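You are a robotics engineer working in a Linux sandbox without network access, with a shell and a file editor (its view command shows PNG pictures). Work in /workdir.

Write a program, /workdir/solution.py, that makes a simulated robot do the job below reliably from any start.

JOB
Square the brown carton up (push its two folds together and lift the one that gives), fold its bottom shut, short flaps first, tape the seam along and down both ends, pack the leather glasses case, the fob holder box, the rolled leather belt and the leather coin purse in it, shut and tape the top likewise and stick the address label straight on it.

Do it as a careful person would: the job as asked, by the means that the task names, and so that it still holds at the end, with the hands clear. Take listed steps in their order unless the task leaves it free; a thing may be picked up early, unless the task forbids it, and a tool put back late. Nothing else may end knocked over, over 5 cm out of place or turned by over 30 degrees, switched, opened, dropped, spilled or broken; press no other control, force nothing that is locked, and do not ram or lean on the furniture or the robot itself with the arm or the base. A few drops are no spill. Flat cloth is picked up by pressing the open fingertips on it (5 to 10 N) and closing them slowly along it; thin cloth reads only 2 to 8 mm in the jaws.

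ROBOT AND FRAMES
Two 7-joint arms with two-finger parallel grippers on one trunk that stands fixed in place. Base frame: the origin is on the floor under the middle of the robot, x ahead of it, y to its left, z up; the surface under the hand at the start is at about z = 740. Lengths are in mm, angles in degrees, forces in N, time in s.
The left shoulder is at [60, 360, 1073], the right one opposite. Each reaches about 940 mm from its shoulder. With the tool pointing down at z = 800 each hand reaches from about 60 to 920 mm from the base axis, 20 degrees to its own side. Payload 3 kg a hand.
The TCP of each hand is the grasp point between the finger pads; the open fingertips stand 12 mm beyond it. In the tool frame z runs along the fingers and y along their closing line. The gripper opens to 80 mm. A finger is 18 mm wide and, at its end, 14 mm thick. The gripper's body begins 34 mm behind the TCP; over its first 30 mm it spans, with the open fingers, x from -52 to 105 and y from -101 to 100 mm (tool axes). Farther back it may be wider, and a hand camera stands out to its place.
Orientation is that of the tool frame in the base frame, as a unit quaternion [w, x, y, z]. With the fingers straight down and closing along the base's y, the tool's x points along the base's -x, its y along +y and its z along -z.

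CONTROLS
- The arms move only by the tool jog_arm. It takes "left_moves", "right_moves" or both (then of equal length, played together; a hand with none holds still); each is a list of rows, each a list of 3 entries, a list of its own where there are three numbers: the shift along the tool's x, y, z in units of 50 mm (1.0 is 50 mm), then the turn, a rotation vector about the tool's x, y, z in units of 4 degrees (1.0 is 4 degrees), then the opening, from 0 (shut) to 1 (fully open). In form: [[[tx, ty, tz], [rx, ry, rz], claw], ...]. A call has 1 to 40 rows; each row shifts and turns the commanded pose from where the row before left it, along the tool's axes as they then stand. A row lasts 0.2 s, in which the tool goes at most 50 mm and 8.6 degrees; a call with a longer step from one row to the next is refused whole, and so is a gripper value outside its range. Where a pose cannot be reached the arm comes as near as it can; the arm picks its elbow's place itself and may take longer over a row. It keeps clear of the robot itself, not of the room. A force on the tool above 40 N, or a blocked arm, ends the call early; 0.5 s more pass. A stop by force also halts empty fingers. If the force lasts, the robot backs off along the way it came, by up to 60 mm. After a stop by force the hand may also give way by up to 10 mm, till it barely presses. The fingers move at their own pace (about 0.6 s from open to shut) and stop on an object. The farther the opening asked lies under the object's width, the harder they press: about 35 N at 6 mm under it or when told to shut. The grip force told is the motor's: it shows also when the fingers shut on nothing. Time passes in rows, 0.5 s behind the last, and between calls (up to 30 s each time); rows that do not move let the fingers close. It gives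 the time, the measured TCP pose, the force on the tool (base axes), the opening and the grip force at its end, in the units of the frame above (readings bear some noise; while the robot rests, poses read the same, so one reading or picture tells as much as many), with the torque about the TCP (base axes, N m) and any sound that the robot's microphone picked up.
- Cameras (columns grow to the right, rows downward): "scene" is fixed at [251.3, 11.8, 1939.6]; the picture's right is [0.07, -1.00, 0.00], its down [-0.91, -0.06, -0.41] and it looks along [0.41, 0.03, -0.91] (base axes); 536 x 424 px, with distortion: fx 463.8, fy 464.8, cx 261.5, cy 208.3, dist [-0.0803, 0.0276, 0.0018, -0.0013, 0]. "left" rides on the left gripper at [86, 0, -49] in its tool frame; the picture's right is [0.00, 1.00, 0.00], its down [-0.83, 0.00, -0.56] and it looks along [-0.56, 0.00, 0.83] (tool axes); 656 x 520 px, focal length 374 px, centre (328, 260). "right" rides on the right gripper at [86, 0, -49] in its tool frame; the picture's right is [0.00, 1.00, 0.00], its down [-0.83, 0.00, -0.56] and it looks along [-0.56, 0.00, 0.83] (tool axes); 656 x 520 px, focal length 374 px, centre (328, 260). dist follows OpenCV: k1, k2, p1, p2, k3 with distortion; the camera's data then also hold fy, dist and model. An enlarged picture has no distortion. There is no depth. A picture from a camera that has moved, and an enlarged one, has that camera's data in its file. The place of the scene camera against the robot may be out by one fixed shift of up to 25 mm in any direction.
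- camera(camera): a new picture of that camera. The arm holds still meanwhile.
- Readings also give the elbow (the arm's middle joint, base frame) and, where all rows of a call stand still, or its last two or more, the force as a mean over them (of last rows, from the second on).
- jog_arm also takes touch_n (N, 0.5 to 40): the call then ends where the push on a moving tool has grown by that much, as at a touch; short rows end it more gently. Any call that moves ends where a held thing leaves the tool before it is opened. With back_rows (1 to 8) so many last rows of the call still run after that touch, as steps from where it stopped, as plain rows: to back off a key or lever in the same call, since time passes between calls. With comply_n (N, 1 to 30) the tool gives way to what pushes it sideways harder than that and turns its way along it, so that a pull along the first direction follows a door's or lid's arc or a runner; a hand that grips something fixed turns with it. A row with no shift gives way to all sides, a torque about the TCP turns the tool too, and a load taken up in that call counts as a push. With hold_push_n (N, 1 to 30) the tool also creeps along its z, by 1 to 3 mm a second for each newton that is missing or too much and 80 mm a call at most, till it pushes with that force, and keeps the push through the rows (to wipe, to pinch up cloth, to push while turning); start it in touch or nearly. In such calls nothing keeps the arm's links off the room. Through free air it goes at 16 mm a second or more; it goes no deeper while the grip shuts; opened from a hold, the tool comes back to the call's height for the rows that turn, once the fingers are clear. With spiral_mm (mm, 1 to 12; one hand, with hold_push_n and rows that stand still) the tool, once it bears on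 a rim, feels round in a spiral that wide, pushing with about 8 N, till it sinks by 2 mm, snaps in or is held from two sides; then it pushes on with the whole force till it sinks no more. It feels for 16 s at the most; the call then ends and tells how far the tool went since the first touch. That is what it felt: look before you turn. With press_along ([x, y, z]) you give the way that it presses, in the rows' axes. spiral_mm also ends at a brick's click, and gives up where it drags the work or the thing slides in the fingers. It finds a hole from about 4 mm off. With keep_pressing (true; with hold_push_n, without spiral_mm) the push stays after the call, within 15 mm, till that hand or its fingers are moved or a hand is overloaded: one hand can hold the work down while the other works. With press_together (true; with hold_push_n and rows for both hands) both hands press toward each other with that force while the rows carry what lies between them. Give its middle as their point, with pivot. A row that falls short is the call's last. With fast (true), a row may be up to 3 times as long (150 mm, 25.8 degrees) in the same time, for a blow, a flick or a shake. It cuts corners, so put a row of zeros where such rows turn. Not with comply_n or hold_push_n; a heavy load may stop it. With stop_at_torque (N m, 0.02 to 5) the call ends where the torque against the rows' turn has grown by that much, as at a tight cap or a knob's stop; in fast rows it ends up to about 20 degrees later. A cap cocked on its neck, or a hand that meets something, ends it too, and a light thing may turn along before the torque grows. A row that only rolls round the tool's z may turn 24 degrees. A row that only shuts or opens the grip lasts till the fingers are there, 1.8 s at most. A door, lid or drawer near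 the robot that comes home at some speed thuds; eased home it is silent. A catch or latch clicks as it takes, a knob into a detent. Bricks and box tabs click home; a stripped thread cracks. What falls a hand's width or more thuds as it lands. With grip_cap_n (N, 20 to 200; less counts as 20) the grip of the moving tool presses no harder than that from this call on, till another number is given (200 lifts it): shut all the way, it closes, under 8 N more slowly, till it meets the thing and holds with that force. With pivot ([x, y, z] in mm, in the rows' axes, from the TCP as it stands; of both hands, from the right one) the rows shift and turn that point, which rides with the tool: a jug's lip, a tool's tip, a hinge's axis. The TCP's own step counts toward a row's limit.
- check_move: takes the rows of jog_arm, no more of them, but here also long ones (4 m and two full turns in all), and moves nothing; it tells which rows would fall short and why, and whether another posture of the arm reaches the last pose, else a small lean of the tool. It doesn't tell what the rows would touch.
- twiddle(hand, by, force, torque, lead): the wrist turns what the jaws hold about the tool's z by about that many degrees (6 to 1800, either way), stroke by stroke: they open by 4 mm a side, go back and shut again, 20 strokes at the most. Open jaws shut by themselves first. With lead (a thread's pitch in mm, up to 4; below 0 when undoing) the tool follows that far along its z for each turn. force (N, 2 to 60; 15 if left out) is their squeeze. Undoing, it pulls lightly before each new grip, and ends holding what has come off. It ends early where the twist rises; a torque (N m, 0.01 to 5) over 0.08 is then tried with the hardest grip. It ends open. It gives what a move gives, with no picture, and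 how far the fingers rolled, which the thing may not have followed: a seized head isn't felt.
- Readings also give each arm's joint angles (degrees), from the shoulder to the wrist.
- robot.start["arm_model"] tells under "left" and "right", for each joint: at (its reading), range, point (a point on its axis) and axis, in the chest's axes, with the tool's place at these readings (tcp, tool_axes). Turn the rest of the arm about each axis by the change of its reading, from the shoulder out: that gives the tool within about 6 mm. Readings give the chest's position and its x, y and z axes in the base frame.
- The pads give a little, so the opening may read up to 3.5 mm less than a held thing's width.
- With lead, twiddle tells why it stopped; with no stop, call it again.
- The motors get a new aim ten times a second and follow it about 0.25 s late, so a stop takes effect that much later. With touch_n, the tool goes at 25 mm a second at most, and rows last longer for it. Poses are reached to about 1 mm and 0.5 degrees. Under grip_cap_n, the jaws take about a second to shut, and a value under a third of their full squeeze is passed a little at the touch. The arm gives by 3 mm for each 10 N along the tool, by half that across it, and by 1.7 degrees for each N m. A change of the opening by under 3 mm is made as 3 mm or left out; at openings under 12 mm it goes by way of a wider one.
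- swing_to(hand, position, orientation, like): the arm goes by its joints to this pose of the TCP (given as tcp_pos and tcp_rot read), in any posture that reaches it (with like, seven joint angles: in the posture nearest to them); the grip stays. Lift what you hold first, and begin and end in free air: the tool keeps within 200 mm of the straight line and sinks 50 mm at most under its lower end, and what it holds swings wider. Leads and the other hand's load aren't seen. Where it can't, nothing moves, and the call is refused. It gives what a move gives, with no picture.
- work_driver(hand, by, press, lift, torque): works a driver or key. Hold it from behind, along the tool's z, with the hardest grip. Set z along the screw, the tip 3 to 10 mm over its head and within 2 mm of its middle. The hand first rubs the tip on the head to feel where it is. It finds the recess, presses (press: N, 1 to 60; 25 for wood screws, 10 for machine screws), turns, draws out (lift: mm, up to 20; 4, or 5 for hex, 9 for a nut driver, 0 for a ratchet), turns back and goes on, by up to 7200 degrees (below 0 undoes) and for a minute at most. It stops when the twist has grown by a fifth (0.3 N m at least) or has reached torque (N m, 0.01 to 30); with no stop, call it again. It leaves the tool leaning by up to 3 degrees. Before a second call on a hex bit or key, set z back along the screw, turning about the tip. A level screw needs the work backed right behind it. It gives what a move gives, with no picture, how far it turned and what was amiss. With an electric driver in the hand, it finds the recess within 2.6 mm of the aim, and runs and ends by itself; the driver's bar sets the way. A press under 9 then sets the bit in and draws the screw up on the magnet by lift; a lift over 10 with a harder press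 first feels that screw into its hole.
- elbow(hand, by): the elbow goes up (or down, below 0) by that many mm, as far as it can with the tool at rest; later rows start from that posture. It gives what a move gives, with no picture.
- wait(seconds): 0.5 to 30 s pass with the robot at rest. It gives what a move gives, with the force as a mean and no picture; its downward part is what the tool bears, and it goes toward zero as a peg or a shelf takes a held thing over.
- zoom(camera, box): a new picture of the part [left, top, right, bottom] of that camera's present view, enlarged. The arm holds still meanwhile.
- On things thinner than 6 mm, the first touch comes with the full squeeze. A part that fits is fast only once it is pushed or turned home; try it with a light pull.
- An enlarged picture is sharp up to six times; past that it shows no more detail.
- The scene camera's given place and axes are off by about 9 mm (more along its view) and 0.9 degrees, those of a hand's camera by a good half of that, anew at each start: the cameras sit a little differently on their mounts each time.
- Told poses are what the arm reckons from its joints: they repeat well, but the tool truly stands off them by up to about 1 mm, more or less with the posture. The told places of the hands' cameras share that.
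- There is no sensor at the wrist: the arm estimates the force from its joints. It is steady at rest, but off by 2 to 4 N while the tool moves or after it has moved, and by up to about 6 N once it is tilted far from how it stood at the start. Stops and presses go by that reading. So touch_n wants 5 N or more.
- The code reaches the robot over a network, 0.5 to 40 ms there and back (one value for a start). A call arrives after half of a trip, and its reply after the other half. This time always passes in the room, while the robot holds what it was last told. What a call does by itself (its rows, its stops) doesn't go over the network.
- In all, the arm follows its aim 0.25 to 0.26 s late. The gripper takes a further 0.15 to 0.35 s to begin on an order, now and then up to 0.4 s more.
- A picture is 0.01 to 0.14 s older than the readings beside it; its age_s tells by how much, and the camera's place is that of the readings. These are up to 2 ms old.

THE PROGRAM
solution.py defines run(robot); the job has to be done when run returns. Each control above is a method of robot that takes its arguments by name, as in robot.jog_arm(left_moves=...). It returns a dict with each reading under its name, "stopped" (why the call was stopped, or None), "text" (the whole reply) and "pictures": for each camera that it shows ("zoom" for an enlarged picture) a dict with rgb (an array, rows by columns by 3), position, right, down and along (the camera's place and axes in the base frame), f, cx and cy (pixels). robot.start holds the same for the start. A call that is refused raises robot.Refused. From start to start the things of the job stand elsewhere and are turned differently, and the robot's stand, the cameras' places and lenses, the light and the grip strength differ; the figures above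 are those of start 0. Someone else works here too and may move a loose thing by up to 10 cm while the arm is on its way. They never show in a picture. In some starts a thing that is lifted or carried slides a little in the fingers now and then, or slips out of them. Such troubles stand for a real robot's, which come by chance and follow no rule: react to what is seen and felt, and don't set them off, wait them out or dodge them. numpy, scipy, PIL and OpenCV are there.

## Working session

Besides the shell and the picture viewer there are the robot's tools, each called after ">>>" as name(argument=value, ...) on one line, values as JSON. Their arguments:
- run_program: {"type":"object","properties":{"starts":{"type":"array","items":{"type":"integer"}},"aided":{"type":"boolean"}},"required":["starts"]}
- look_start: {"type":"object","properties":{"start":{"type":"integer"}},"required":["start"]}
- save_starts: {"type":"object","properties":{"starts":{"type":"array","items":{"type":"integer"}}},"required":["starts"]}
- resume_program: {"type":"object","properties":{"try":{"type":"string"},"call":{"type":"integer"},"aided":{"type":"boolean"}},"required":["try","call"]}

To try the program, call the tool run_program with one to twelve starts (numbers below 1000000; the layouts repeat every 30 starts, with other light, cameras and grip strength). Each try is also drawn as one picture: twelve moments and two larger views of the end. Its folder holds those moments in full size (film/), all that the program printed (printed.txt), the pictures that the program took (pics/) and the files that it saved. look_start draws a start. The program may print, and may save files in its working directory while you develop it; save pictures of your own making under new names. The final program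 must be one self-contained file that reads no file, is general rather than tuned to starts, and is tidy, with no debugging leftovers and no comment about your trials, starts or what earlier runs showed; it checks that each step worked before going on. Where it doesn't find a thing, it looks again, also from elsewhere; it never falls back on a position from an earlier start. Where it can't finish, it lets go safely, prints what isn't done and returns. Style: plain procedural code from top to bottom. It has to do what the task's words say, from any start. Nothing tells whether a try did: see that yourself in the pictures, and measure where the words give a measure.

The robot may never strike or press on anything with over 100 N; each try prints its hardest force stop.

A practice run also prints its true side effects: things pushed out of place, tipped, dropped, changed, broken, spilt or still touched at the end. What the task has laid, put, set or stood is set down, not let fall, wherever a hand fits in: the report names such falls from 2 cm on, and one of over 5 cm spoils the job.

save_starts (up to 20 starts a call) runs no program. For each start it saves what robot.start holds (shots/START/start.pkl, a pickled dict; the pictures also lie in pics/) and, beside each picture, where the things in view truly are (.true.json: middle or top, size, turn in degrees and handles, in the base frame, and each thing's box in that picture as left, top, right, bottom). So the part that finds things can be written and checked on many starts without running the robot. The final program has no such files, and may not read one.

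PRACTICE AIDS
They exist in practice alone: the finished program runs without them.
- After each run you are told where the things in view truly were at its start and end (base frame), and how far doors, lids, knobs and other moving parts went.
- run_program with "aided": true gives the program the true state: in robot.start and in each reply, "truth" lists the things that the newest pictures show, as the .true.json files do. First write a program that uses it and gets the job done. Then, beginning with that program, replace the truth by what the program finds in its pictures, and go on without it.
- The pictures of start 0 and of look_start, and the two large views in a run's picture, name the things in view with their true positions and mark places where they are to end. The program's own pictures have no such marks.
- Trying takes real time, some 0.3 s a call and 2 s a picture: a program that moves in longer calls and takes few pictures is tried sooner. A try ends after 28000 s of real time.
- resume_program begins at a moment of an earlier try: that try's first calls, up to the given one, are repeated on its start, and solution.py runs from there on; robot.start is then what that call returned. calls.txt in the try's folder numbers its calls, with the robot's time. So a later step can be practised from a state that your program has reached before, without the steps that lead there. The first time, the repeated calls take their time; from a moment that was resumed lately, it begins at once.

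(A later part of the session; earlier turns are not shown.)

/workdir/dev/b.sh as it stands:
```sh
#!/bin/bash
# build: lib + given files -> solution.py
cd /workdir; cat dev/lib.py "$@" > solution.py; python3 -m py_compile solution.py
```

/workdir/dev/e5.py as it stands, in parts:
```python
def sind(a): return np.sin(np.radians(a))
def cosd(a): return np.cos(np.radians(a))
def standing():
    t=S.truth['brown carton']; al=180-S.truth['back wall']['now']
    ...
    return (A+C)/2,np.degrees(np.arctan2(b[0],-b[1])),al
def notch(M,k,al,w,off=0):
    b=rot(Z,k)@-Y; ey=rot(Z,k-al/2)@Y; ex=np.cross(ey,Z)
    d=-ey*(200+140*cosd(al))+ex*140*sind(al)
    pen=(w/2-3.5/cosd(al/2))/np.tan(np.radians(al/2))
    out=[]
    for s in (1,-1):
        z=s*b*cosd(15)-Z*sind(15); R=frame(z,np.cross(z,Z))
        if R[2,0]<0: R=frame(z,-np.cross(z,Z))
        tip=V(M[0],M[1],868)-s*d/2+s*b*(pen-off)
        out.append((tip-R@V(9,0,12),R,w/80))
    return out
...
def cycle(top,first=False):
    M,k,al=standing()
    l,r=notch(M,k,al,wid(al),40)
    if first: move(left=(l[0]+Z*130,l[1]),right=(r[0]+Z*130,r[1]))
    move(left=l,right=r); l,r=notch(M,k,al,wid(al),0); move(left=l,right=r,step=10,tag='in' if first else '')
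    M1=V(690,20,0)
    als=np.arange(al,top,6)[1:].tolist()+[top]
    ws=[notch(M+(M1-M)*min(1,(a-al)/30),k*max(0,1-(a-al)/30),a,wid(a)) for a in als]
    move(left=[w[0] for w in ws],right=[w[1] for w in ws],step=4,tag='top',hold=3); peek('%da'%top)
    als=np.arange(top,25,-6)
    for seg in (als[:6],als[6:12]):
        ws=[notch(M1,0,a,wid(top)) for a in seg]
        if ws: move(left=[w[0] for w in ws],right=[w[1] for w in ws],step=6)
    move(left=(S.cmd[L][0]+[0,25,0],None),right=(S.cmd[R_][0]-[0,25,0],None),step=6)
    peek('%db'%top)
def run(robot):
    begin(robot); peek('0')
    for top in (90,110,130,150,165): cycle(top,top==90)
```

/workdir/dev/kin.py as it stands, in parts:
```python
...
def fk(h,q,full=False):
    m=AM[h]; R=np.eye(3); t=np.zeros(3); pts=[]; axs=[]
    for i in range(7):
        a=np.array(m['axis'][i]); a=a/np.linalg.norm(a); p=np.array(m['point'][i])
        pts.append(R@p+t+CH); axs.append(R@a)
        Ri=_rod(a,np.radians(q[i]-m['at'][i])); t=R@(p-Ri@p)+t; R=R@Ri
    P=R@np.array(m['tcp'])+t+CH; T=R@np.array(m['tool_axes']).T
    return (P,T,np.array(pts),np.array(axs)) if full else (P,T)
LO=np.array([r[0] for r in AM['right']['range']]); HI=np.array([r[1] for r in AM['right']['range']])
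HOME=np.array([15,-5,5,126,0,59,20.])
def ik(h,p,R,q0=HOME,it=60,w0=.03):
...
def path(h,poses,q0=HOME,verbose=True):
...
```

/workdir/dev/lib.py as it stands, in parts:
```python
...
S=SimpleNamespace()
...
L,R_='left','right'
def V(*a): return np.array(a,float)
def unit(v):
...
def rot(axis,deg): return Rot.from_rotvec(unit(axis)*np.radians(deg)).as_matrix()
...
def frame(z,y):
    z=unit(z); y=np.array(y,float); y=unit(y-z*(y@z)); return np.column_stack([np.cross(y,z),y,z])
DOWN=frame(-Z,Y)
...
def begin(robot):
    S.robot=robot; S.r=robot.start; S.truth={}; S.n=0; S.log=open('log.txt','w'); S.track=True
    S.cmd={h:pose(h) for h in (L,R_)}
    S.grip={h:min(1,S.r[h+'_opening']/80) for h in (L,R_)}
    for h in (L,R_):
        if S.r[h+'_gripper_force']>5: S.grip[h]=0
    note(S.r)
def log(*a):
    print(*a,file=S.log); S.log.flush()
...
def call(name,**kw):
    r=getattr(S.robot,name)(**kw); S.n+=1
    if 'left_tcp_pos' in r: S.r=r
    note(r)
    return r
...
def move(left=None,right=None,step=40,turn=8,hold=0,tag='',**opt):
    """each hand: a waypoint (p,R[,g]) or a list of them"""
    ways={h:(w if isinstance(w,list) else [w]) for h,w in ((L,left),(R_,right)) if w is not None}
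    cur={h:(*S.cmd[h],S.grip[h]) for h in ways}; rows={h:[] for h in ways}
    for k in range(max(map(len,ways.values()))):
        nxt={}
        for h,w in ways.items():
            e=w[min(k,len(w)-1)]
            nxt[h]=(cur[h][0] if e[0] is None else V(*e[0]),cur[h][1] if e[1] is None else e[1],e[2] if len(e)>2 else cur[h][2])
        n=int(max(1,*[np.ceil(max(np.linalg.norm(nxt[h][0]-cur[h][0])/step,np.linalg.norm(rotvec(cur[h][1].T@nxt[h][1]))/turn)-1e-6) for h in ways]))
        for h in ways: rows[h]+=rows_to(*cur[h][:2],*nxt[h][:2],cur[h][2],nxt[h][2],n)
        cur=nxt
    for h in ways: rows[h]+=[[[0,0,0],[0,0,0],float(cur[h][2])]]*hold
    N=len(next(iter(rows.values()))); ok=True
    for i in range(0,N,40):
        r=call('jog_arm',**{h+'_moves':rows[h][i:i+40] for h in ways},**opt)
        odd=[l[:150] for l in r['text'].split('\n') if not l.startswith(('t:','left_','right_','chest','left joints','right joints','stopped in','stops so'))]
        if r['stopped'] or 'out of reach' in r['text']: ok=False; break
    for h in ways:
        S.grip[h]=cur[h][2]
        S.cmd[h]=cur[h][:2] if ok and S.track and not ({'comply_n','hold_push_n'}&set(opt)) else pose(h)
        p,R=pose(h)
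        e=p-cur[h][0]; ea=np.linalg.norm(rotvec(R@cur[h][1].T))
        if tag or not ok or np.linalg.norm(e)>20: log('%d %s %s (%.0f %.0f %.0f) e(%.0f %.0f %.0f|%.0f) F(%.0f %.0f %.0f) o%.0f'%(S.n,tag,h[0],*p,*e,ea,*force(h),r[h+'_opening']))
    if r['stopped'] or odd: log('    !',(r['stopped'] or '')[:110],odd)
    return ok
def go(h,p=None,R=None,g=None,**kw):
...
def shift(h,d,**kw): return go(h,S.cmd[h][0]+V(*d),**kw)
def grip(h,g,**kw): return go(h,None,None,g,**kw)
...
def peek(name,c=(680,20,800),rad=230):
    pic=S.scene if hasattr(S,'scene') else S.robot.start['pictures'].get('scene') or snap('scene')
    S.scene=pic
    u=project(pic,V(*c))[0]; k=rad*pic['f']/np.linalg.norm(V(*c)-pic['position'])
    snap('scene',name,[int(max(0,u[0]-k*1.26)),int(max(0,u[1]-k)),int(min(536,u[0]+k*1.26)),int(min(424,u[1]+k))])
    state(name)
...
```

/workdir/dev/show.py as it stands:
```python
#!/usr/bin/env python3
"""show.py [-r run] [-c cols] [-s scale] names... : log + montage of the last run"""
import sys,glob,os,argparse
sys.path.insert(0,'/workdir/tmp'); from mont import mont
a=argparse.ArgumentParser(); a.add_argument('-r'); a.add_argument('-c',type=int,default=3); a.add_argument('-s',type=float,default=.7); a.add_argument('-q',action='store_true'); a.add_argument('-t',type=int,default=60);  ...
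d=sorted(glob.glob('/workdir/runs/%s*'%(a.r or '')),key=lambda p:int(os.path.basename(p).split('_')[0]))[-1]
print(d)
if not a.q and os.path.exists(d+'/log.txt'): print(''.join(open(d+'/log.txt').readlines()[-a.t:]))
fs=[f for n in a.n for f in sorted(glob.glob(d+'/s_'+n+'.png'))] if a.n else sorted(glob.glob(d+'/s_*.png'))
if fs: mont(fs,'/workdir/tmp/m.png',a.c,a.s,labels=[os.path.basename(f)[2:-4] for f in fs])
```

View /workdir/tmp/m.png

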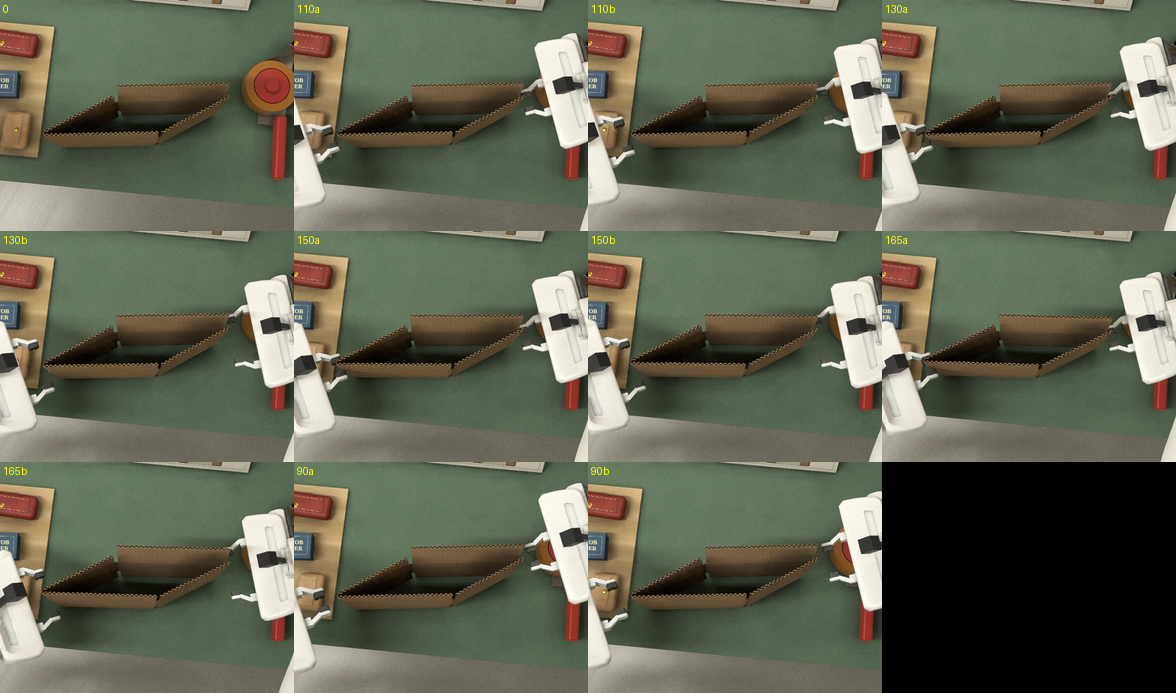

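```bash
cd /workdir
cat >> dev/kin.py <<'E'
def best(h,poses,n=14,seed=0,show=2):
    """postures for a chain of poses with the widest joint margin"""
    rs=np.random.RandomState(seed); res=[]; s=1 if h=='right' else -1
    for k in range(n):
        q0=HOME*np.array([s,1,s,1,1,1,1])+rs.randn(7)*np.array([35,20,35,15,50,25,90])
        q,e=ik(h,np.array(poses[0][0],float),poses[0][1],np.clip(q0,LO+5,HI-5),it=50)
        if e>2: continue
        if any(np.abs(q-r[2]).max()<25 for r in res): continue
        o=path(h,poses,q,False)
        res.append((max(x[1] for x in o),min(x[2] for x in o),q,o[-1][0]))
    res.sort(key=lambda r:(r[0]>3,-r[1],r[0]))
    for r in res[:show]:
        pts=fk(h,r[2],True)[2]
        print(' ',h[0],'err %.0f marg %.0f'%r[:2],np.round(r[2]).astype(int),'->',np.round(r[3]).astype(int),'elb',np.round(pts[3]).astype(int))
    if not res: print(' ',h[0],'none')
    return res
E
python3 - <<'E'
s=open('/workdir/dev/lib.py').read()
s=s.replace("    if r['stopped'] or odd: log('    !',(r['stopped'] or '')[:110],odd)\n    return ok",
"    if (r['stopped'] and 'touch_n' not in opt) or odd: log('    !',(r['stopped'] or '')[:110],odd)\n    if not ok and S.strict and not ('touch_n' in opt and r['stopped']):\n        log({h:np.round(S.r[h+'_joint angles']) for h in ways}); peek('fail'); raise Stop()\n    return ok")
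s=s.replace("S.track=True","S.track=True; S.strict=True")
s=s.replace("def V(*a)","class Stop(Exception): pass\ndef sind(a): return np.sin(np.radians(a))\ndef cosd(a): return np.cos(np.radians(a))\ndef V(*a)")
s+='''
def swing(h,p,R,like=None):
    q=Rot.from_matrix(R).as_quat()
    kw=dict(like=[float(a) for a in like]) if like is not None else {}
    r=call('swing_to',hand=h,position=[float(a) for a in p],orientation=[float(q[3]),*map(float,q[:3])],**kw)
    S.cmd[h]=(V(*p),R); log(S.n,'swing',h[0],np.round(r[h+'_joint angles']),r['stopped'] or '')
def joints(): log('  q',*[np.round(S.r[h+'_joint angles']).astype(int) for h in (L,R_)])
def run(robot):
    begin(robot)
    try: main()
    except Stop: pass
'''
open('/workdir/dev/lib.py','w').write(s)
s=open('/workdir/dev/e5.py').read()
s=s.replace("def sind(a): return np.sin(np.radians(a))\ndef cosd(a): return np.cos(np.radians(a))\n","")
s=s.replace("def run(robot):\n    begin(robot); peek('0')","def main():\n    peek('0')")
s=s.replace("def notch(M,k,al,w,off=0):","UP=[-1,-1]\ndef notch(M,k,al,w,off=0):").replace("if R[2,0]<0:","if R[2,0]*UP[s<0]<0:").replace("868)","885)").replace("V(9,0,12)","V(9*UP[s<0],0,12)")
open('/workdir/dev/e5.py','w').write(s)
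E
cd dev; python3 -c "
exec(open('lib.py').read()); exec(open('e5.py').read())
import kin
for u in (1,-1):
  UP[:]=[u,u]; print('camera',u)
  W=[notch(V(662,28,0),16,30,18,40),notch(V(690,20,0),0,60,18),notch(V(690,20,0),0,165,70)]
  kin.best('left',[w[0][:2] for w in W]); kin.best('right',[w[1][:2] for w in W])
"
```

```text
camera 1
  l err 0 marg 48 [  3  28  -6 126  97  73  28] -> [11 48  1 89 87 71 44] elb [ 280  357 1314]
  l err 0 marg 47 [-25  30  24 125  88  61  27] -> [-8 52 26 90 72 59 46] elb [ 277  425 1309]
  r err 0 marg 45 [ 7 54 -9 79 74 95 44] -> [ 17  41  -1 101  94  69  39] elb [ 363 -338 1193]
  r err 0 marg 44 [-13  55  18  80  56  83  48] -> [ -6  45  27 101  80  55  39] elb [ 362 -401 1190]
camera -1
  l err 0 marg 49 [ -16   29   14  125   91   65 -153] -> [  -3   50   19   90   77   62 -135] elb [ 278  403 1312]
  l err 0 marg 48 [  12   29  -15  126   99   77 -152] -> [  17   49   -7   89   92   75 -136] elb [ 281  336 1312]
  r err 0 marg 45 [  -9   54   13   80   60   85 -133] -> [  -2   44   22  101   83   57 -141] elb [ 362 -388 1193]
  r err 0 marg 37 [ -29   63   42   82   36   73 -124] -> [ -26   58   53  103   59   38 -134] elb [ 357 -462 1163]
```

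```bash
cd /workdir; sed -i 's/UP=\[-1,-1\]/UP=[1,1]/; s/885)/868)/' dev/e5.py; sed -i "s/    if first: move(left=(l\[0\]+Z\*130/    if first: move(left=(None,DOWN),right=(None,DOWN)); move(left=(l[0]+Z*130/" dev/e5.py; dev/b.sh dev/e5.py
```

```text
(no output)
```

>>> resume_program(try="023_start27", call=49, aided=true)

```text
start 27: the program ran to its end; ended at 91 s after 10 calls; force stops 0; side effects: carton right bottom is still touched; carton front bottom is still touched; picture: runs/025_start27/film.png
truly, at the start (base frame, mm): brown carton middle [730.0, 90.0, 742.0], turned -90.0 degrees; leather glasses case middle [825.0, 335.0, 761.0], turned -93.0 degrees; brown carton inside top [688.0, 90.0, 813.0], turned -90.0 degrees; fob holder box middle [730.0, 335.0, 763.0], turned -86.0 degrees; rolled leather belt middle [635.0, 385.0, 760.0], turned 120.0 degrees; leather coin purse middle [638.0, 285.0, 757.0], turned -2.0 degrees; address label middle [774.0, -405.0, 815.0], turned -90.0 degrees; brown carton right bottom flap middle [651.0, -80.0, 744.0], turned to -0.0 degrees (shut 90.0, open 0.0); brown carton back bottom flap middle [647.0, -50.0, 751.0], turned to 0.0 degrees (shut 90.0, open 0.0); red tape gun middle [740.0, -249.0, 769.0], turned 0.0 degrees; brown carton back wall middle [731.0, -50.0, 751.0], turned to 178.0 degrees (shut 90.0, open 0.0); brown carton back top flap middle [814.0, -50.0, 751.0], turned to 0.0 degrees (shut 90.0, open 0.0); brown carton left bottom flap middle [651.0, 120.0, 748.0], turned to 0.0 degrees (shut 90.0, open 0.0); brown carton front bottom flap middle [647.0, 90.0, 742.0], turned to 0.0 degrees (shut 90.0, open 0.0); label feeder middle [800.0, -405.0, 777.0], turned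 -90.0 degrees; order board middle [730.0, 335.0, 743.0], turned -90.0 degrees
truly, at the end (base frame, mm): brown carton middle [672.0, 87.0, 859.0], turned -112.0 degrees; leather glasses case middle [825.0, 335.0, 761.0], turned -93.0 degrees; brown carton inside top [738.0, 61.0, 903.0], turned -112.0 degrees; fob holder box middle [730.0, 335.0, 763.0], turned -86.0 degrees; rolled leather belt middle [635.0, 385.0, 760.0], turned 120.0 degrees; leather coin purse middle [638.0, 285.0, 757.0], turned -2.0 degrees; address label middle [774.0, -405.0, 815.0], turned -90.0 degrees; brown carton right wall middle [653.0, -74.0, 860.0], turned to 37.4 degrees (shut 90.0, open 0.0); brown carton left wall middle [732.0, 112.0, 861.0], turned to 37.4 degrees (shut 90.0, open 0.0); brown carton back wall middle [713.0, -49.0, 861.0], turned to 142.6 degrees (shut 90.0, open 0.0); brown carton right bottom flap middle [653.0, -73.0, 939.0], turned to 2.6 degrees (shut 90.0, open 0.0); brown carton left bottom flap middle [730.0, 113.0, 941.0], turned to 0.5 degrees (shut 90.0, open 0.0); brown carton right top flap middle [656.0, -74.0, 780.0], turned to 1.3 degrees (shut 90.0, open 0.0); brown carton left top flap middle [734.0, 112.0, 781.0], turned to -0.4 degrees (shut 90.0, open 0.0); brown carton front bottom flap middle [671.0, 87.0, 943.0], turned to 1.1 degrees (shut 90.0, open 0.0); brown carton back bottom flap middle [720.0, -53.0, 943.0], turned to -16.6 degrees (shut 90.0, open 0.0)
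truly, parts that move: brown carton right bottom flap turns from 90 (shut) to 0 (open) degrees: -0 at the start, -0 to 2.6 on the way, 2.6 at the end; brown carton back bottom flap turns from 90 (shut) to 0 (open) degrees: 0 at the start, -16.6 to 0 on the way, -16.6 at the end; brown carton back wall turns from 90 (shut) to 0 (open) degrees: 178 at the start, 130.7 to 178 on the way, 142.6 at the end; brown carton back top flap turns from 90 (shut) to 0 (open) degrees: 0 at the start, 0 to 0 on the way, 0 at the end; brown carton left bottom flap turns from 90 (shut) to 0 (open) degrees: 0 at the start, 0 to 0.5 on the way, 0.5 at the end; brown carton front bottom flap turns from 90 (shut) to 0 (open) degrees: 0 at the start, 0 to 1.1 on the way, 1.1 at the end; brown carton right wall turns from 90 (shut) to 0 (open) degrees: 26.7 at the start, 23.1 to 49.3 on the way, 37.4 at the end; brown carton right top flap turns from 90 (shut) to 0 (open) degrees: 1.3 at the start, 1.3 to 1.3 on the way, 1.3 at the end
```

```bash
cd /workdir; python3 dev/show.py -c 4 -s .55
```

```text
/workdir/runs/025_start27
  ## 2 0 @623,87,859 y-83.0 t90 bbf=-13 bw=153
6 in l (615 178 863) e(-0 -0 0|0) F(-1 -1 -1) o18
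6 in r (712 -120 863) e(0 1 0|0) F(3 -3 2) o18
7 top l (713 148 862) e(1 9 -0|0) F(-1 15 1) o43
7 top r (671 -108 862) e(2 -9 -0|1) F(3 -16 1) o42
  ## 8 90a @666,87,859 y-119.0 t90 bbf=-15 bw=130
9  l (706 154 863) e(1 -0 1|1) F(0 1 2) o40
9  r (676 -115 863) e(0 -1 0|1) F(3 -3 3) o39
    ! stopped in row 6 (right hand): the held thing left the tool; the commanded pose is now the measured one []
{'left': array([-15.,  50.,  22.,  95.,  69.,  67.,  42.]), 'right': array([-134.,  -57.,  131.,  103.,  115.,  102.,   41.])}
  ## 10 fail @672,87,859 y-112.0 t89 bbf=-16 bw=142 rbf=2
```

View /workdir/tmp/m.png

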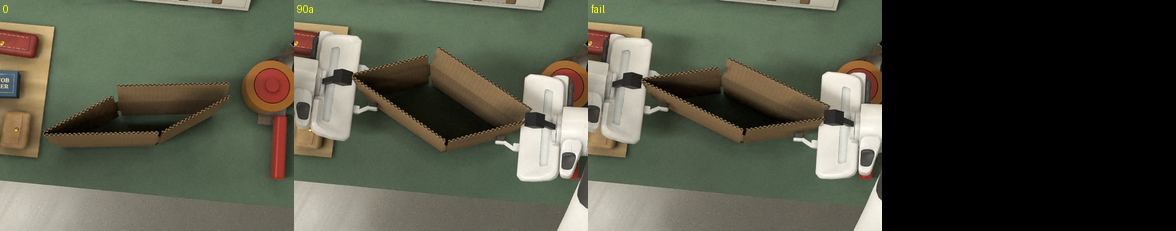

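```bash
cd /workdir; python3 - <<'E'
s=open('/workdir/dev/e5.py').read()
a=s.index('UP=[')
s=s[:a]+'''def notch(M,k,al,off=0,T=3):
    b=rot(Z,k)@-Y; ey=rot(Z,k-al/2)@Y; ex=np.cross(ey,Z)
    d=-ey*(200+140*cosd(al))+ex*140*sind(al)
    pen=min(42,(40-3.5/cosd(al/2))/np.tan(np.radians(al/2)))
    out=[]
    for s in (1,-1):
        z=s*b*cosd(T)-Z*sind(T); R=frame(z,np.cross(z,Z))
        if R[2,0]<0: R=frame(z,-np.cross(z,Z))
        tip=V(M[0],M[1],875)-s*d/2+s*b*(pen-off)
        out.append((tip-R@V(9,0,12),R,1))
    return out
def cycle(top,first=False):
    M,k,al=standing()
    l,r=notch(M,k,al,65 if first else 20)
    if first:
        swing(L,(560,350,1000),DOWN,[-5,-1,-2,128,0,51,-5]); swing(R_,(560,-300,1000),DOWN,[10,-1,1,130,0,50,10])
        move(left=(l[0]+Z*100,l[1],1),right=(r[0]+Z*100,r[1],1)); joints()
    move(left=l,right=r); l,r=notch(M,k,al,0); move(left=l,right=r,step=10,tag='in' if first else '')
    M1=V(690,20,0)
    als=np.arange(al,top,6)[1:].tolist()+[top]
    ws=[notch(M+(M1-M)*min(1,(a-al)/30),k*max(0,1-(a-al)/30),a) for a in als]
    move(left=[w[0] for w in ws],right=[w[1] for w in ws],step=4,tag='top',hold=3); peek('%da'%top)
    als=np.arange(top,top*.42-5,-6)
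    ws=[notch(M1,0,a) for a in als]
    S.strict=False
    while not move(left=[w[0] for w in ws],right=[w[1] for w in ws],step=6): ws=ws[-1:]
    S.strict=True
    move(left=(S.cmd[L][0]+[0,15,0],None),right=(S.cmd[R_][0]-[0,15,0],None),step=6)
    peek('%db'%top)
def main():
    peek('0')
    for top in (90,120,150,168): cycle(top,top==90)
'''
open('/workdir/dev/e5.py','w').write(s)
E
dev/b.sh dev/e5.py
```

```text
(no output)
```

>>> resume_program(try="023_start27", call=49, aided=true)

```text
start 27: the program ran to its end; ended at 114 s after 23 calls; force stops 1, the hardest at 44 N; side effects: carton is still touched; carton right is still touched; carton back is still touched; carton left is still touched; picture: runs/026_start27/film.png
truly, at the start (base frame, mm): brown carton middle [730.0, 90.0, 742.0], turned -90.0 degrees; leather glasses case middle [825.0, 335.0, 761.0], turned -93.0 degrees; brown carton inside top [688.0, 90.0, 813.0], turned -90.0 degrees; fob holder box middle [730.0, 335.0, 763.0], turned -86.0 degrees; rolled leather belt middle [635.0, 385.0, 760.0], turned 120.0 degrees; leather coin purse middle [638.0, 285.0, 757.0], turned -2.0 degrees; address label middle [774.0, -405.0, 815.0], turned -90.0 degrees; brown carton right bottom flap middle [651.0, -80.0, 744.0], turned to -0.0 degrees (shut 90.0, open 0.0); brown carton back bottom flap middle [647.0, -50.0, 751.0], turned to 0.0 degrees (shut 90.0, open 0.0); red tape gun middle [740.0, -249.0, 769.0], turned 0.0 degrees; brown carton back wall middle [731.0, -50.0, 751.0], turned to 178.0 degrees (shut 90.0, open 0.0); brown carton back top flap middle [814.0, -50.0, 751.0], turned to 0.0 degrees (shut 90.0, open 0.0); brown carton left bottom flap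 middle [651.0, 120.0, 748.0], turned to 0.0 degrees (shut 90.0, open 0.0); brown carton front bottom flap middle [647.0, 90.0, 742.0], turned to 0.0 degrees (shut 90.0, open 0.0); label feeder middle [800.0, -405.0, 777.0], turned -90.0 degrees; order board middle [730.0, 335.0, 743.0], turned -90.0 degrees
truly, at the end (base frame, mm): brown carton middle [656.0, 79.0, 859.0], turned -134.0 degrees; leather glasses case middle [825.0, 335.0, 761.0], turned -93.0 degrees; brown carton inside top [707.0, 29.0, 901.0], turned -134.0 degrees; fob holder box middle [730.0, 335.0, 763.0], turned -86.0 degrees; rolled leather belt middle [635.0, 385.0, 760.0], turned 120.0 degrees; leather coin purse middle [638.0, 285.0, 757.0], turned -2.0 degrees; address label middle [774.0, -405.0, 815.0], turned -90.0 degrees; brown carton right wall middle [625.0, -54.0, 859.0], turned to 77.5 degrees (shut 90.0, open 0.0); brown carton left wall middle [767.0, 92.0, 860.0], turned to 77.5 degrees (shut 90.0, open 0.0); brown carton back wall middle [736.0, -40.0, 859.0], turned to 102.6 degrees (shut 90.0, open 0.0); brown carton left bottom flap middle [767.0, 92.0, 939.0], turned to 0.0 degrees (shut 90.0, open 0.0); brown carton right bottom flap middle [624.0, -54.0, 939.0], turned to -0.0 degrees (shut 90.0, open 0.0); brown carton right top flap middle [625.0, -53.0, 779.0], turned to 1.3 degrees (shut 90.0, open 0.0); brown carton left top flap middle [767.0, 92.0, 780.0], turned to -0.4 degrees (shut 90.0, open 0.0); brown carton front bottom flap middle [656.0, 78.0, 943.0], turned to 0.9 degrees (shut 90.0, open 0.0); brown carton back bottom flap middle [741.0, -46.0, 942.0], turned to -13.0 degrees (shut 90.0, open 0.0)
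truly, parts that move: brown carton right bottom flap turns from 90 (shut) to 0 (open) degrees: -0 at the start, -0 to -0 on the way, -0 at the end; brown carton back bottom flap turns from 90 (shut) to 0 (open) degrees: 0 at the start, -13 to 0 on the way, -13 at the end; brown carton back wall turns from 90 (shut) to 0 (open) degrees: 178 at the start, 99.7 to 178 on the way, 102.6 at the end; brown carton back top flap turns from 90 (shut) to 0 (open) degrees: 0 at the start, 0 to 0 on the way, 0 at the end; brown carton left bottom flap turns from 90 (shut) to 0 (open) degrees: 0 at the start, 0 to 0 on the way, 0 at the end; brown carton front bottom flap turns from 90 (shut) to 0 (open) degrees: 0 at the start, 0 to 0.9 on the way, 0.9 at the end; brown carton right wall turns from 90 (shut) to 0 (open) degrees: 26.7 at the start, 26.7 to 80.3 on the way, 77.5 at the end; brown carton right top flap turns from 90 (shut) to 0 (open) degrees: 1.3 at the start, 1.3 to 1.3 on the way, 1.3 at the end
```

```bash
cd /workdir; python3 dev/show.py -c 4 -s .55
```

```text
/workdir/runs/026_start27
  ## 2 0 @623,87,859 y-83.0 t90 bbf=-13 bw=153
3 swing l [ -4.  -3.   5. 133.   0.  50.   1.] 
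4 swing r [  2.  -2.   5. 133.   0.  50.   7.] 
  q [-12  18   8 133 101  78  28] [ -8  57  11  68  67 102  54]
7 in l (622 159 867) e(-0 -0 -0|0) F(-1 -1 0) o79
7 in r (705 -101 867) e(0 -0 1|0) F(5 -0 -0) o80
8 top l (711 120 867) e(-0 2 1|0) F(-1 5 1) o80
8 top r (670 -81 866) e(1 -3 -0|0) F(3 -6 4) o80
  ## 9 90a @647,77,859 y-131.0 t90 bbf=-13 bw=102
  ## 12 90b @662,86,859 y-116.0 t90 bbf=-13 bw=132
15 top l (718 117 867) e(2 19 0|1) F(-5 32 5) o80
15 top r (670 -79 866) e(6 -21 -1|2) F(5 -36 6) o80
  ## 16 120a @652,77,859 y-134.0 t90 bbf=-13 bw=99
  ## 19 120b @662,85,859 y-118.0 t90 bbf=-13 bw=129
22 top l (720 118 867) e(2 49 -0|2) F(0 2 3) o80
22 top r (670 -80 865) e(9 -51 -2|2) F(1 -4 1) o80
    ! stopped in row 21 (right hand): the force on the tool passed its limit at 44 N (the readings are from after th []
{'left': array([-2., 55.,  8., 86., 84., 83., 40.]), 'right': array([ -4.,  48.,  15., 101.,  90.,  74.,  32.])}
  ## 23 fail @656,79,859 y-134.0 t90 bbf=-13 bw=102
```

View /workdir/tmp/m.png

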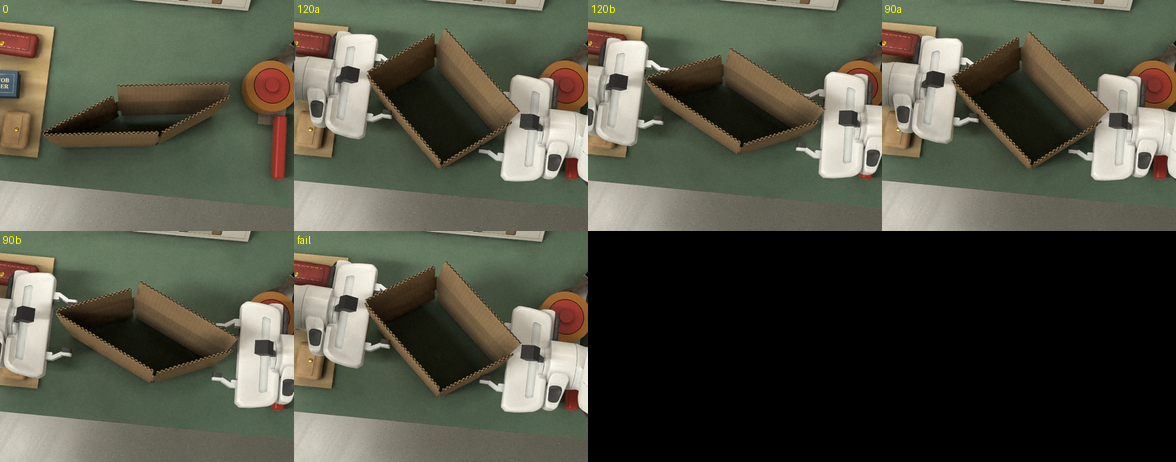

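```bash
cd /workdir; python3 - <<'E'
s=open('/workdir/dev/e5.py').read()
s=s.replace("def notch(M,k,al,off=0,T=3):","def notch(M,k,al,off=0,T=10,w=0):")
s=s.replace("pen=min(42,(40-3.5/cosd(al/2))/np.tan(np.radians(al/2)))","pen=-2").replace(",R,1))",",R,0))")
a=s.index('def cycle')
s=s[:a]+'''def cycle(top,wait=0):
    M,k,al=standing(); nm='%d_%d'%(top,wait)
    l,r=notch(M,k,al,20)
    move(left=l,right=r); l,r=notch(M,k,al,0); move(left=l,right=r,step=10)
    M1=V(690,20,0)
    als=np.arange(al,top,6)[1:].tolist()+[top]
    ws=[notch(M+(M1-M)*min(1,(a-al)/30),k*max(0,1-(a-al)/30),a) for a in als]
    move(left=[w[0] for w in ws],right=[w[1] for w in ws],step=4,tag='top',hold=3); peek(nm+'a')
    for i in range(wait//30): call('wait',seconds=30)
    als=np.arange(top,top*.42,-6)
    ws=[notch(M1,0,a) for a in als]
    move(left=[w[0] for w in ws],right=[w[1] for w in ws],step=6)
    move(left=(S.cmd[L][0]+[0,15,0],None),right=(S.cmd[R_][0]-[0,15,0],None),step=6)
    peek(nm+'b')
def main():
    move(left=(S.cmd[L][0]+[0,50,0],None,0),right=(S.cmd[R_][0]-[0,50,0],None,0)) if 0 else None
    move(left=(S.cmd[L][0]+[0,60,0],None),right=(S.cmd[R_][0]-[0,60,0],None)); move(left=(None,None,0),right=(None,None,0))
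    peek('0')
    for a in ((80,60),(100,0),(120,0),(140,0),(155,0)): cycle(*a)
'''
open('/workdir/dev/e5.py','w').write(s)
E
dev/b.sh dev/e5.py; sed -n 60,63p runs/026_start27/calls.txt
```

```text
60 96.5 s jog_arm
61 96.6 s zoom
62 97.4 s jog_arm
63 98.3 s jog_arm
```

>>> resume_program(try="026_start27", call=61, aided=true)

```text
start 27: the program ran to its end; ended at 213 s after 38 calls; force stops 1, the hardest at 44 N; side effects: carton is still touched; carton back is still touched; picture: runs/027_start27/film.png
truly, at the start (base frame, mm): brown carton middle [730.0, 90.0, 742.0], turned -90.0 degrees; leather glasses case middle [825.0, 335.0, 761.0], turned -93.0 degrees; brown carton inside top [688.0, 90.0, 813.0], turned -90.0 degrees; fob holder box middle [730.0, 335.0, 763.0], turned -86.0 degrees; rolled leather belt middle [635.0, 385.0, 760.0], turned 120.0 degrees; leather coin purse middle [638.0, 285.0, 757.0], turned -2.0 degrees; address label middle [774.0, -405.0, 815.0], turned -90.0 degrees; brown carton right bottom flap middle [651.0, -80.0, 744.0], turned to -0.0 degrees (shut 90.0, open 0.0); brown carton back bottom flap middle [647.0, -50.0, 751.0], turned to 0.0 degrees (shut 90.0, open 0.0); red tape gun middle [740.0, -249.0, 769.0], turned 0.0 degrees; brown carton back wall middle [731.0, -50.0, 751.0], turned to 178.0 degrees (shut 90.0, open 0.0); brown carton back top flap middle [814.0, -50.0, 751.0], turned to 0.0 degrees (shut 90.0, open 0.0); brown carton left bottom flap middle [651.0, 120.0, 748.0], turned to 0.0 degrees (shut 90.0, open 0.0); brown carton front bottom flap middle [647.0, 90.0, 742.0], turned to 0.0 degrees (shut 90.0, open 0.0); label feeder middle [800.0, -405.0, 777.0],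 turned -90.0 degrees; order board middle [730.0, 335.0, 743.0], turned -90.0 degrees
truly, at the end (base frame, mm): brown carton middle [635.0, 64.0, 859.0], turned -168.0 degrees; leather glasses case middle [825.0, 335.0, 761.0], turned -93.0 degrees; brown carton inside top [651.0, -6.0, 901.0], turned -168.0 degrees; fob holder box middle [730.0, 335.0, 763.0], turned -86.0 degrees; rolled leather belt middle [635.0, 385.0, 760.0], turned 120.0 degrees; leather coin purse middle [638.0, 285.0, 757.0], turned -2.0 degrees; address label middle [774.0, -405.0, 815.0], turned -90.0 degrees; brown carton right wall middle [596.0, 1.0, 859.0], turned to 134.6 degrees (shut 90.0, open 0.0); brown carton left wall middle [793.0, 47.0, 859.0], turned to 134.6 degrees (shut 90.0, open 0.0); brown carton back wall middle [754.0, -16.0, 859.0], turned to 45.4 degrees (shut 90.0, open 0.0); brown carton left bottom flap middle [793.0, 47.0, 939.0], turned to 0.0 degrees (shut 90.0, open 0.0); brown carton right bottom flap middle [596.0, 1.0, 939.0], turned to -0.0 degrees (shut 90.0, open 0.0); brown carton right top flap middle [596.0, 2.0, 779.0], turned to 1.2 degrees (shut 90.0, open 0.0); brown carton left top flap middle [793.0, 47.0, 779.0], turned to -0.4 degrees (shut 90.0, open 0.0); brown carton back bottom flap middle [755.0, -23.0, 942.0], turned to -13.0 degrees (shut 90.0, open 0.0); brown carton front bottom flap middle [635.0, 64.0, 943.0], turned to 0.9 degrees (shut 90.0, open 0.0)
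truly, parts that move: brown carton right bottom flap turns from 90 (shut) to 0 (open) degrees: -0 at the start, -0 to -0 on the way, -0 at the end; brown carton back bottom flap turns from 90 (shut) to 0 (open) degrees: 0 at the start, -13 to 0 on the way, -13 at the end; brown carton back wall turns from 90 (shut) to 0 (open) degrees: 178 at the start, 45 to 178 on the way, 45.4 at the end; brown carton back top flap turns from 90 (shut) to 0 (open) degrees: 0 at the start, 0 to 0 on the way, 0 at the end; brown carton left bottom flap turns from 90 (shut) to 0 (open) degrees: 0 at the start, 0 to 0 on the way, 0 at the end; brown carton front bottom flap turns from 90 (shut) to 0 (open) degrees: 0 at the start, 0 to 0.9 on the way, 0.9 at the end; brown carton right wall turns from 90 (shut) to 0 (open) degrees: 26.7 at the start, 26.7 to 135 on the way, 134.6 at the end; brown carton right top flap turns from 90 (shut) to 0 (open) degrees: 1.3 at the start, 1.2 to 1.3 on the way, 1.2 at the end
```

```bash
cd /workdir; python3 dev/show.py -c 4 -s .55
```

```text
/workdir/runs/027_start27
  ## 4 0 @662,86,859 y-116.0 t90 bbf=-13 bw=132
7 top l (709 166 868) e(-0 1 -0|0) F(1 -0 1) o0
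7 top r (670 -126 868) e(-1 -1 0|0) F(5 -5 4) o0
  ## 8 80_60a @643,75,859 y-129.0 t90 bbf=-13 bw=100
  ## 13 80_60b @658,84,859 y-116.0 t90 bw=128
16 top l (712 145 868) e(-1 1 -0|0) F(0 3 0) o0
16 top r (667 -105 868) e(-0 -0 -0|0) F(2 -4 1) o0
  ## 17 100_0a @634,66,859 y-140.0 t90 bbf=-13 bw=79
  ## 20 100_0b @652,80,859 y-122.0 t90 bbf=-13 bw=116
23 top l (716 121 868) e(-0 1 -1|0) F(0 1 1) o0
23 top r (664 -80 868) e(-0 -0 -1|0) F(3 -4 2) o0
  ## 24 120_0a @628,57,860 y-150.0 t90 bbf=-13 bw=59
  ## 27 120_0b @648,77,859 y-131.0 t90 bbf=-13 bw=100
30 top l (721 102 867) e(2 8 -1|0) F(5 11 2) o0
30 top r (662 -59 867) e(-0 -6 -1|0) F(-3 -15 3) o0
  ## 31 140_0a @626,52,859 y-159.0 t90 bbf=-13 bw=45
  ## 34 140_0b @641,73,859 y-141.0 t90 bbf=-13 bw=86
37 top l (729 101 868) e(10 29 -0|2) F(-1 2 2) o0
37 top r (660 -53 867) e(-1 -20 -1|0) F(6 -3 2) o0
    ! stopped in row 25 (right hand): the force on the tool passed its limit at 44 N (the readings are from after th []
{'left': array([ 2., 51.,  6., 88., 86., 74., 41.]), 'right': array([ -1.,  45.,  15., 102.,  87.,  67.,  34.])}
  ## 38 fail @635,64,859 y-168.0 t90 bbf=-13 bw=45
```

View /workdir/tmp/m.png

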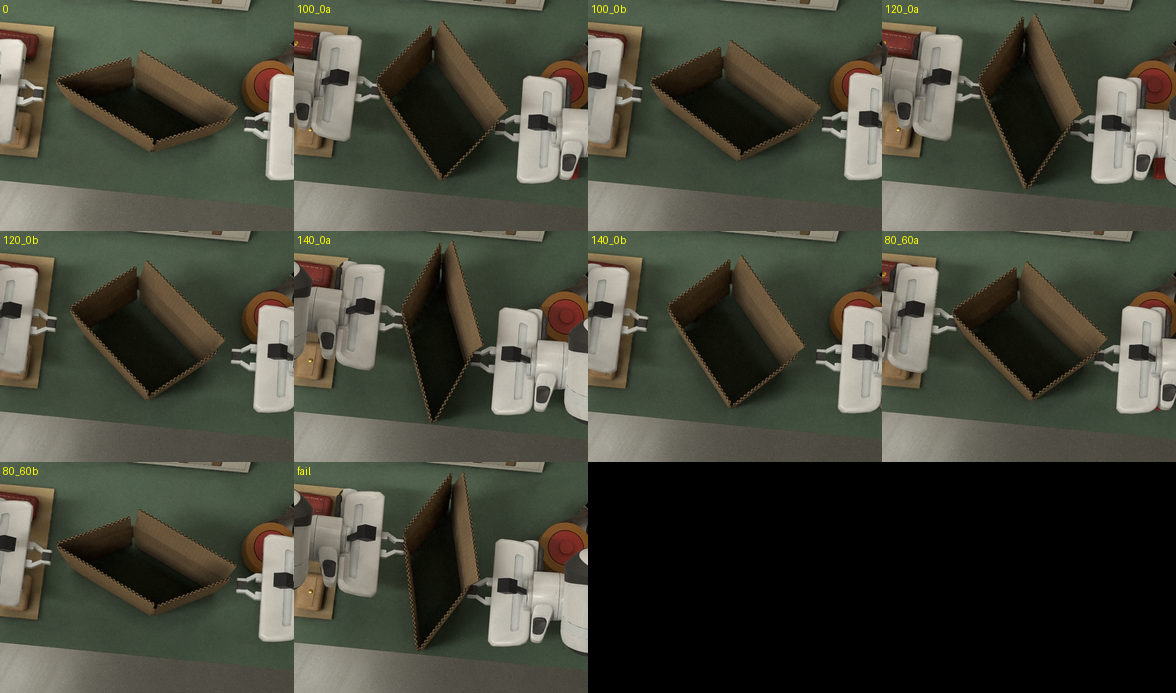

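```bash
cd /workdir
cat > dev/e6.py <<'E'
def box_truth():
    t=S.truth['brown carton']; w=S.truth['back wall']
    a,b=V(*t['centre']),V(*w['centre']); s=rot(Z,t['yaw'])@X
    if s[0]<0: s=-s
    M=(a+b)/2; return V(M[0],M[1],0),s,np.cross(Z,s)
def main():
    peek('0')
    M,s,w=box_truth()
    move(left=(S.cmd[L][0]+[0,80,170],None),right=(S.cmd[R_][0]+[0,-80,170],None))
    move(left=((560,380,1050),DOWN,1),right=((600,-250,1050),DOWN,.8))
    R=frame(-Z,w); p=M-w*75+Z*958
    move(right=[(p+Z*60-w*5,R),(p,R)]); grip(R_,0,hold=2,tag='pinch')
    M1=V(670,10,0); s1=rot(Z,-30)@X; w1=np.cross(Z,s1)
    move(right=[(p+Z*2,R),(M1-w1*72+Z*960,frame(-Z,w1)),(M1-w1*72+Z*958,None)],step=10,turn=4,tag='yaw')
    grip(R_,.6,hold=2); shift(R_,[0,0,70]); shift(R_,[0,-150,0]); peek('1')
    M,s,w=box_truth(); log(M,s)
    H=903
    def short(e,u,h,lean=0):
        R=rot(w,-e*lean)@frame(-Z,w*0+s*SG[e])
        if R[:,2]@s*e<0 and lean: R=rot(w,e*lean)@frame(-Z,s*SG[e])
        inner=-e*np.sign(R[:,1]@s)
        return M+e*s*(100-u)+Z*(H+h)-R@V(0,inner*47,12),R,1
    SG={1:1,-1:-1}
    def both(u,h,lean=0): return dict(left=short(-1,u,h,0),right=short(1,u,h,lean))
    move(**both(-22,110,15)); joints(); move(**both(-22,60,15),tag='start')
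    for u,h,le in ((-5,56,15),(12,30,10),(26,3,0)): move(**both(u,h,le),step=6,tag='f'); 
    peek('2')
    move(**both(31,-15),step=5,tag='f');peek('3a'); move(**both(32,-24),step=5,tag='f'); peek('3')
    move(**both(26,30),step=10); move(**both(10,90)); 
    move(left=(S.cmd[L][0]+[0,200,0],None),right=(S.cmd[R_][0]+[-50,-200,0],None)); peek('4')
E
dev/b.sh dev/e6.py; sed -n 95p runs/027_start27/calls.txt
```

```text
95 205.8 s zoom
```

>>> resume_program(try="027_start27", call=95, aided=true)

```text
start 27: the program ran to its end; ended at 229 s after 13 calls; force stops 0; side effects: none; picture: runs/028_start27/film.png
truly, at the start (base frame, mm): brown carton middle [730.0, 90.0, 742.0], turned -90.0 degrees; leather glasses case middle [825.0, 335.0, 761.0], turned -93.0 degrees; brown carton inside top [688.0, 90.0, 813.0], turned -90.0 degrees; fob holder box middle [730.0, 335.0, 763.0], turned -86.0 degrees; rolled leather belt middle [635.0, 385.0, 760.0], turned 120.0 degrees; leather coin purse middle [638.0, 285.0, 757.0], turned -2.0 degrees; address label middle [774.0, -405.0, 815.0], turned -90.0 degrees; brown carton right bottom flap middle [651.0, -80.0, 744.0], turned to -0.0 degrees (shut 90.0, open 0.0); brown carton back bottom flap middle [647.0, -50.0, 751.0], turned to 0.0 degrees (shut 90.0, open 0.0); red tape gun middle [740.0, -249.0, 769.0], turned 0.0 degrees; brown carton back wall middle [731.0, -50.0, 751.0], turned to 178.0 degrees (shut 90.0, open 0.0); brown carton back top flap middle [814.0, -50.0, 751.0], turned to 0.0 degrees (shut 90.0, open 0.0); brown carton left bottom flap middle [651.0, 120.0, 748.0], turned to 0.0 degrees (shut 90.0, open 0.0); brown carton front bottom flap middle [647.0,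 90.0, 742.0], turned to 0.0 degrees (shut 90.0, open 0.0); label feeder middle [800.0, -405.0, 777.0], turned -90.0 degrees; order board middle [730.0, 335.0, 743.0], turned -90.0 degrees
truly, at the end (base frame, mm): brown carton middle [708.0, 72.0, 859.0], turned 151.0 degrees; leather glasses case middle [825.0, 335.0, 761.0], turned -93.0 degrees; fob holder box middle [730.0, 335.0, 763.0], turned -86.0 degrees; rolled leather belt middle [635.0, 385.0, 760.0], turned 120.0 degrees; leather coin purse middle [638.0, 285.0, 757.0], turned -2.0 degrees; address label middle [774.0, -405.0, 815.0], turned -90.0 degrees; brown carton right bottom flap middle [584.0, 59.0, 939.0], turned to -0.0 degrees (shut 90.0, open 0.0); brown carton left bottom flap middle [762.0, -41.0, 939.0], turned to 0.0 degrees (shut 90.0, open 0.0); brown carton right wall middle [584.0, 59.0, 859.0], turned to 90.0 degrees (shut 90.0, open 0.0); brown carton left wall middle [762.0, -41.0, 859.0], turned to 90.0 degrees (shut 90.0, open 0.0); brown carton back bottom flap middle [635.0, -58.0, 942.0], turned to -8.7 degrees (shut 90.0, open 0.0); brown carton front bottom flap middle [708.0, 72.0, 943.0], turned to 0.9 degrees (shut 90.0, open 0.0); brown carton back wall middle [638.0, -53.0, 859.0], turned to 90.0 degrees (shut 90.0, open 0.0); brown carton left top flap middle [762.0, -41.0, 779.0], turned to -0.4 degrees (shut 90.0, open 0.0); brown carton back top flap middle [638.0, -53.0, 775.0], turned to 0.9 degrees (shut 90.0, open 0.0); brown carton front top flap middle [708.0, 71.0, 775.0], turned to 1.0 degrees (shut 90.0, open 0.0)
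truly, parts that move: brown carton right bottom flap turns from 90 (shut) to 0 (open) degrees: -0 at the start, -0 to -0 on the way, -0 at the end; brown carton back bottom flap turns from 90 (shut) to 0 (open) degrees: 0 at the start, -13 to 0 on the way, -8.7 at the end; brown carton back wall turns from 90 (shut) to 0 (open) degrees: 178 at the start, 45 to 178 on the way, 90 at the end; brown carton back top flap turns from 90 (shut) to 0 (open) degrees: 0 at the start, -0.2 to 1 on the way, 0.9 at the end; brown carton left bottom flap turns from 90 (shut) to 0 (open) degrees: 0 at the start, 0 to 0 on the way, 0 at the end; brown carton front bottom flap turns from 90 (shut) to 0 (open) degrees: 0 at the start, 0 to 0.9 on the way, 0.9 at the end; brown carton left wall turns from 90 (shut) to 0 (open) degrees: 47.6 at the start, 47.6 to 135 on the way, 90 at the end; brown carton right wall turns from 90 (shut) to 0 (open) degrees: 47.6 at the start, 47.6 to 135 on the way, 90 at the end
```

```bash
cd /workdir; python3 dev/show.py -c 3 -s .6
```

```text
/workdir/runs/028_start27
  ## 2 0 @641,73,859 y-141.0 t90 bbf=-13 bw=86
6 pinch r (736 -38 958) e(-1 0 0|0) F(2 -0 3) o3
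7 yaw r (633 -53 959) e(-1 -1 1|1) F(2 1 1) o3
  ## 11 1 @708,72,859 y151.0 t90 bbf=-8 bw=90
[673.    9.5   0. ] [ 0.9 -0.5 -0. ]
12  l (526 91 1025) e(0 -1 -0|0) F(3 1 1) o80
12  r (810 -74 1036) e(-7 -4 -0|3) F(3 -0 2) o80
    !  ['right hand out of reach, approached as far as the arm can: row 12 (row 12: joint 7 at its end (1 is at the shoulder); short by 7.0 mm and 3.0 degrees)']
{'left': array([ 14.,   1.,  16., 124.,  -0.,  55.,  91.]), 'right': array([ 55.,  76., -89.,  51.,  71.,  85., 118.])}
  ## 13 fail @708,72,859 y151.0 t90 bbf=-8 bw=90
```

View /workdir/tmp/m.png

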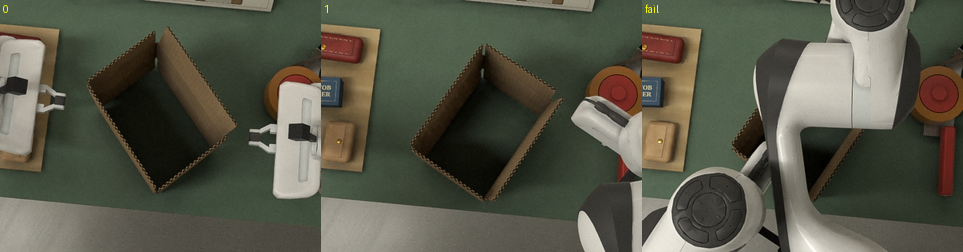

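```bash
cd /workdir; python3 - <<'E'
s=open('/workdir/dev/e6.py').read()
a=s.index("    move(left=(S.cmd[L][0]+[0,80,170]"); b=s.index("    M,s,w=box_truth(); log(M,s)")
s=s[:a]+"    swing(R_,(640,-230,1060),rot(Z,60)@DOWN,[10,10,1,115,0,50,-40]); swing(L,(520,300,1060),rot(Z,-90)@DOWN,[0,0,1,130,0,50,-90])\n"+s[b:]
s=s.replace("SG={1:1,-1:-1}","SG={1:-1,-1:1}")
open('/workdir/dev/e6.py','w').write(s)
E
dev/b.sh dev/e6.py
```

```text
(no output)
```

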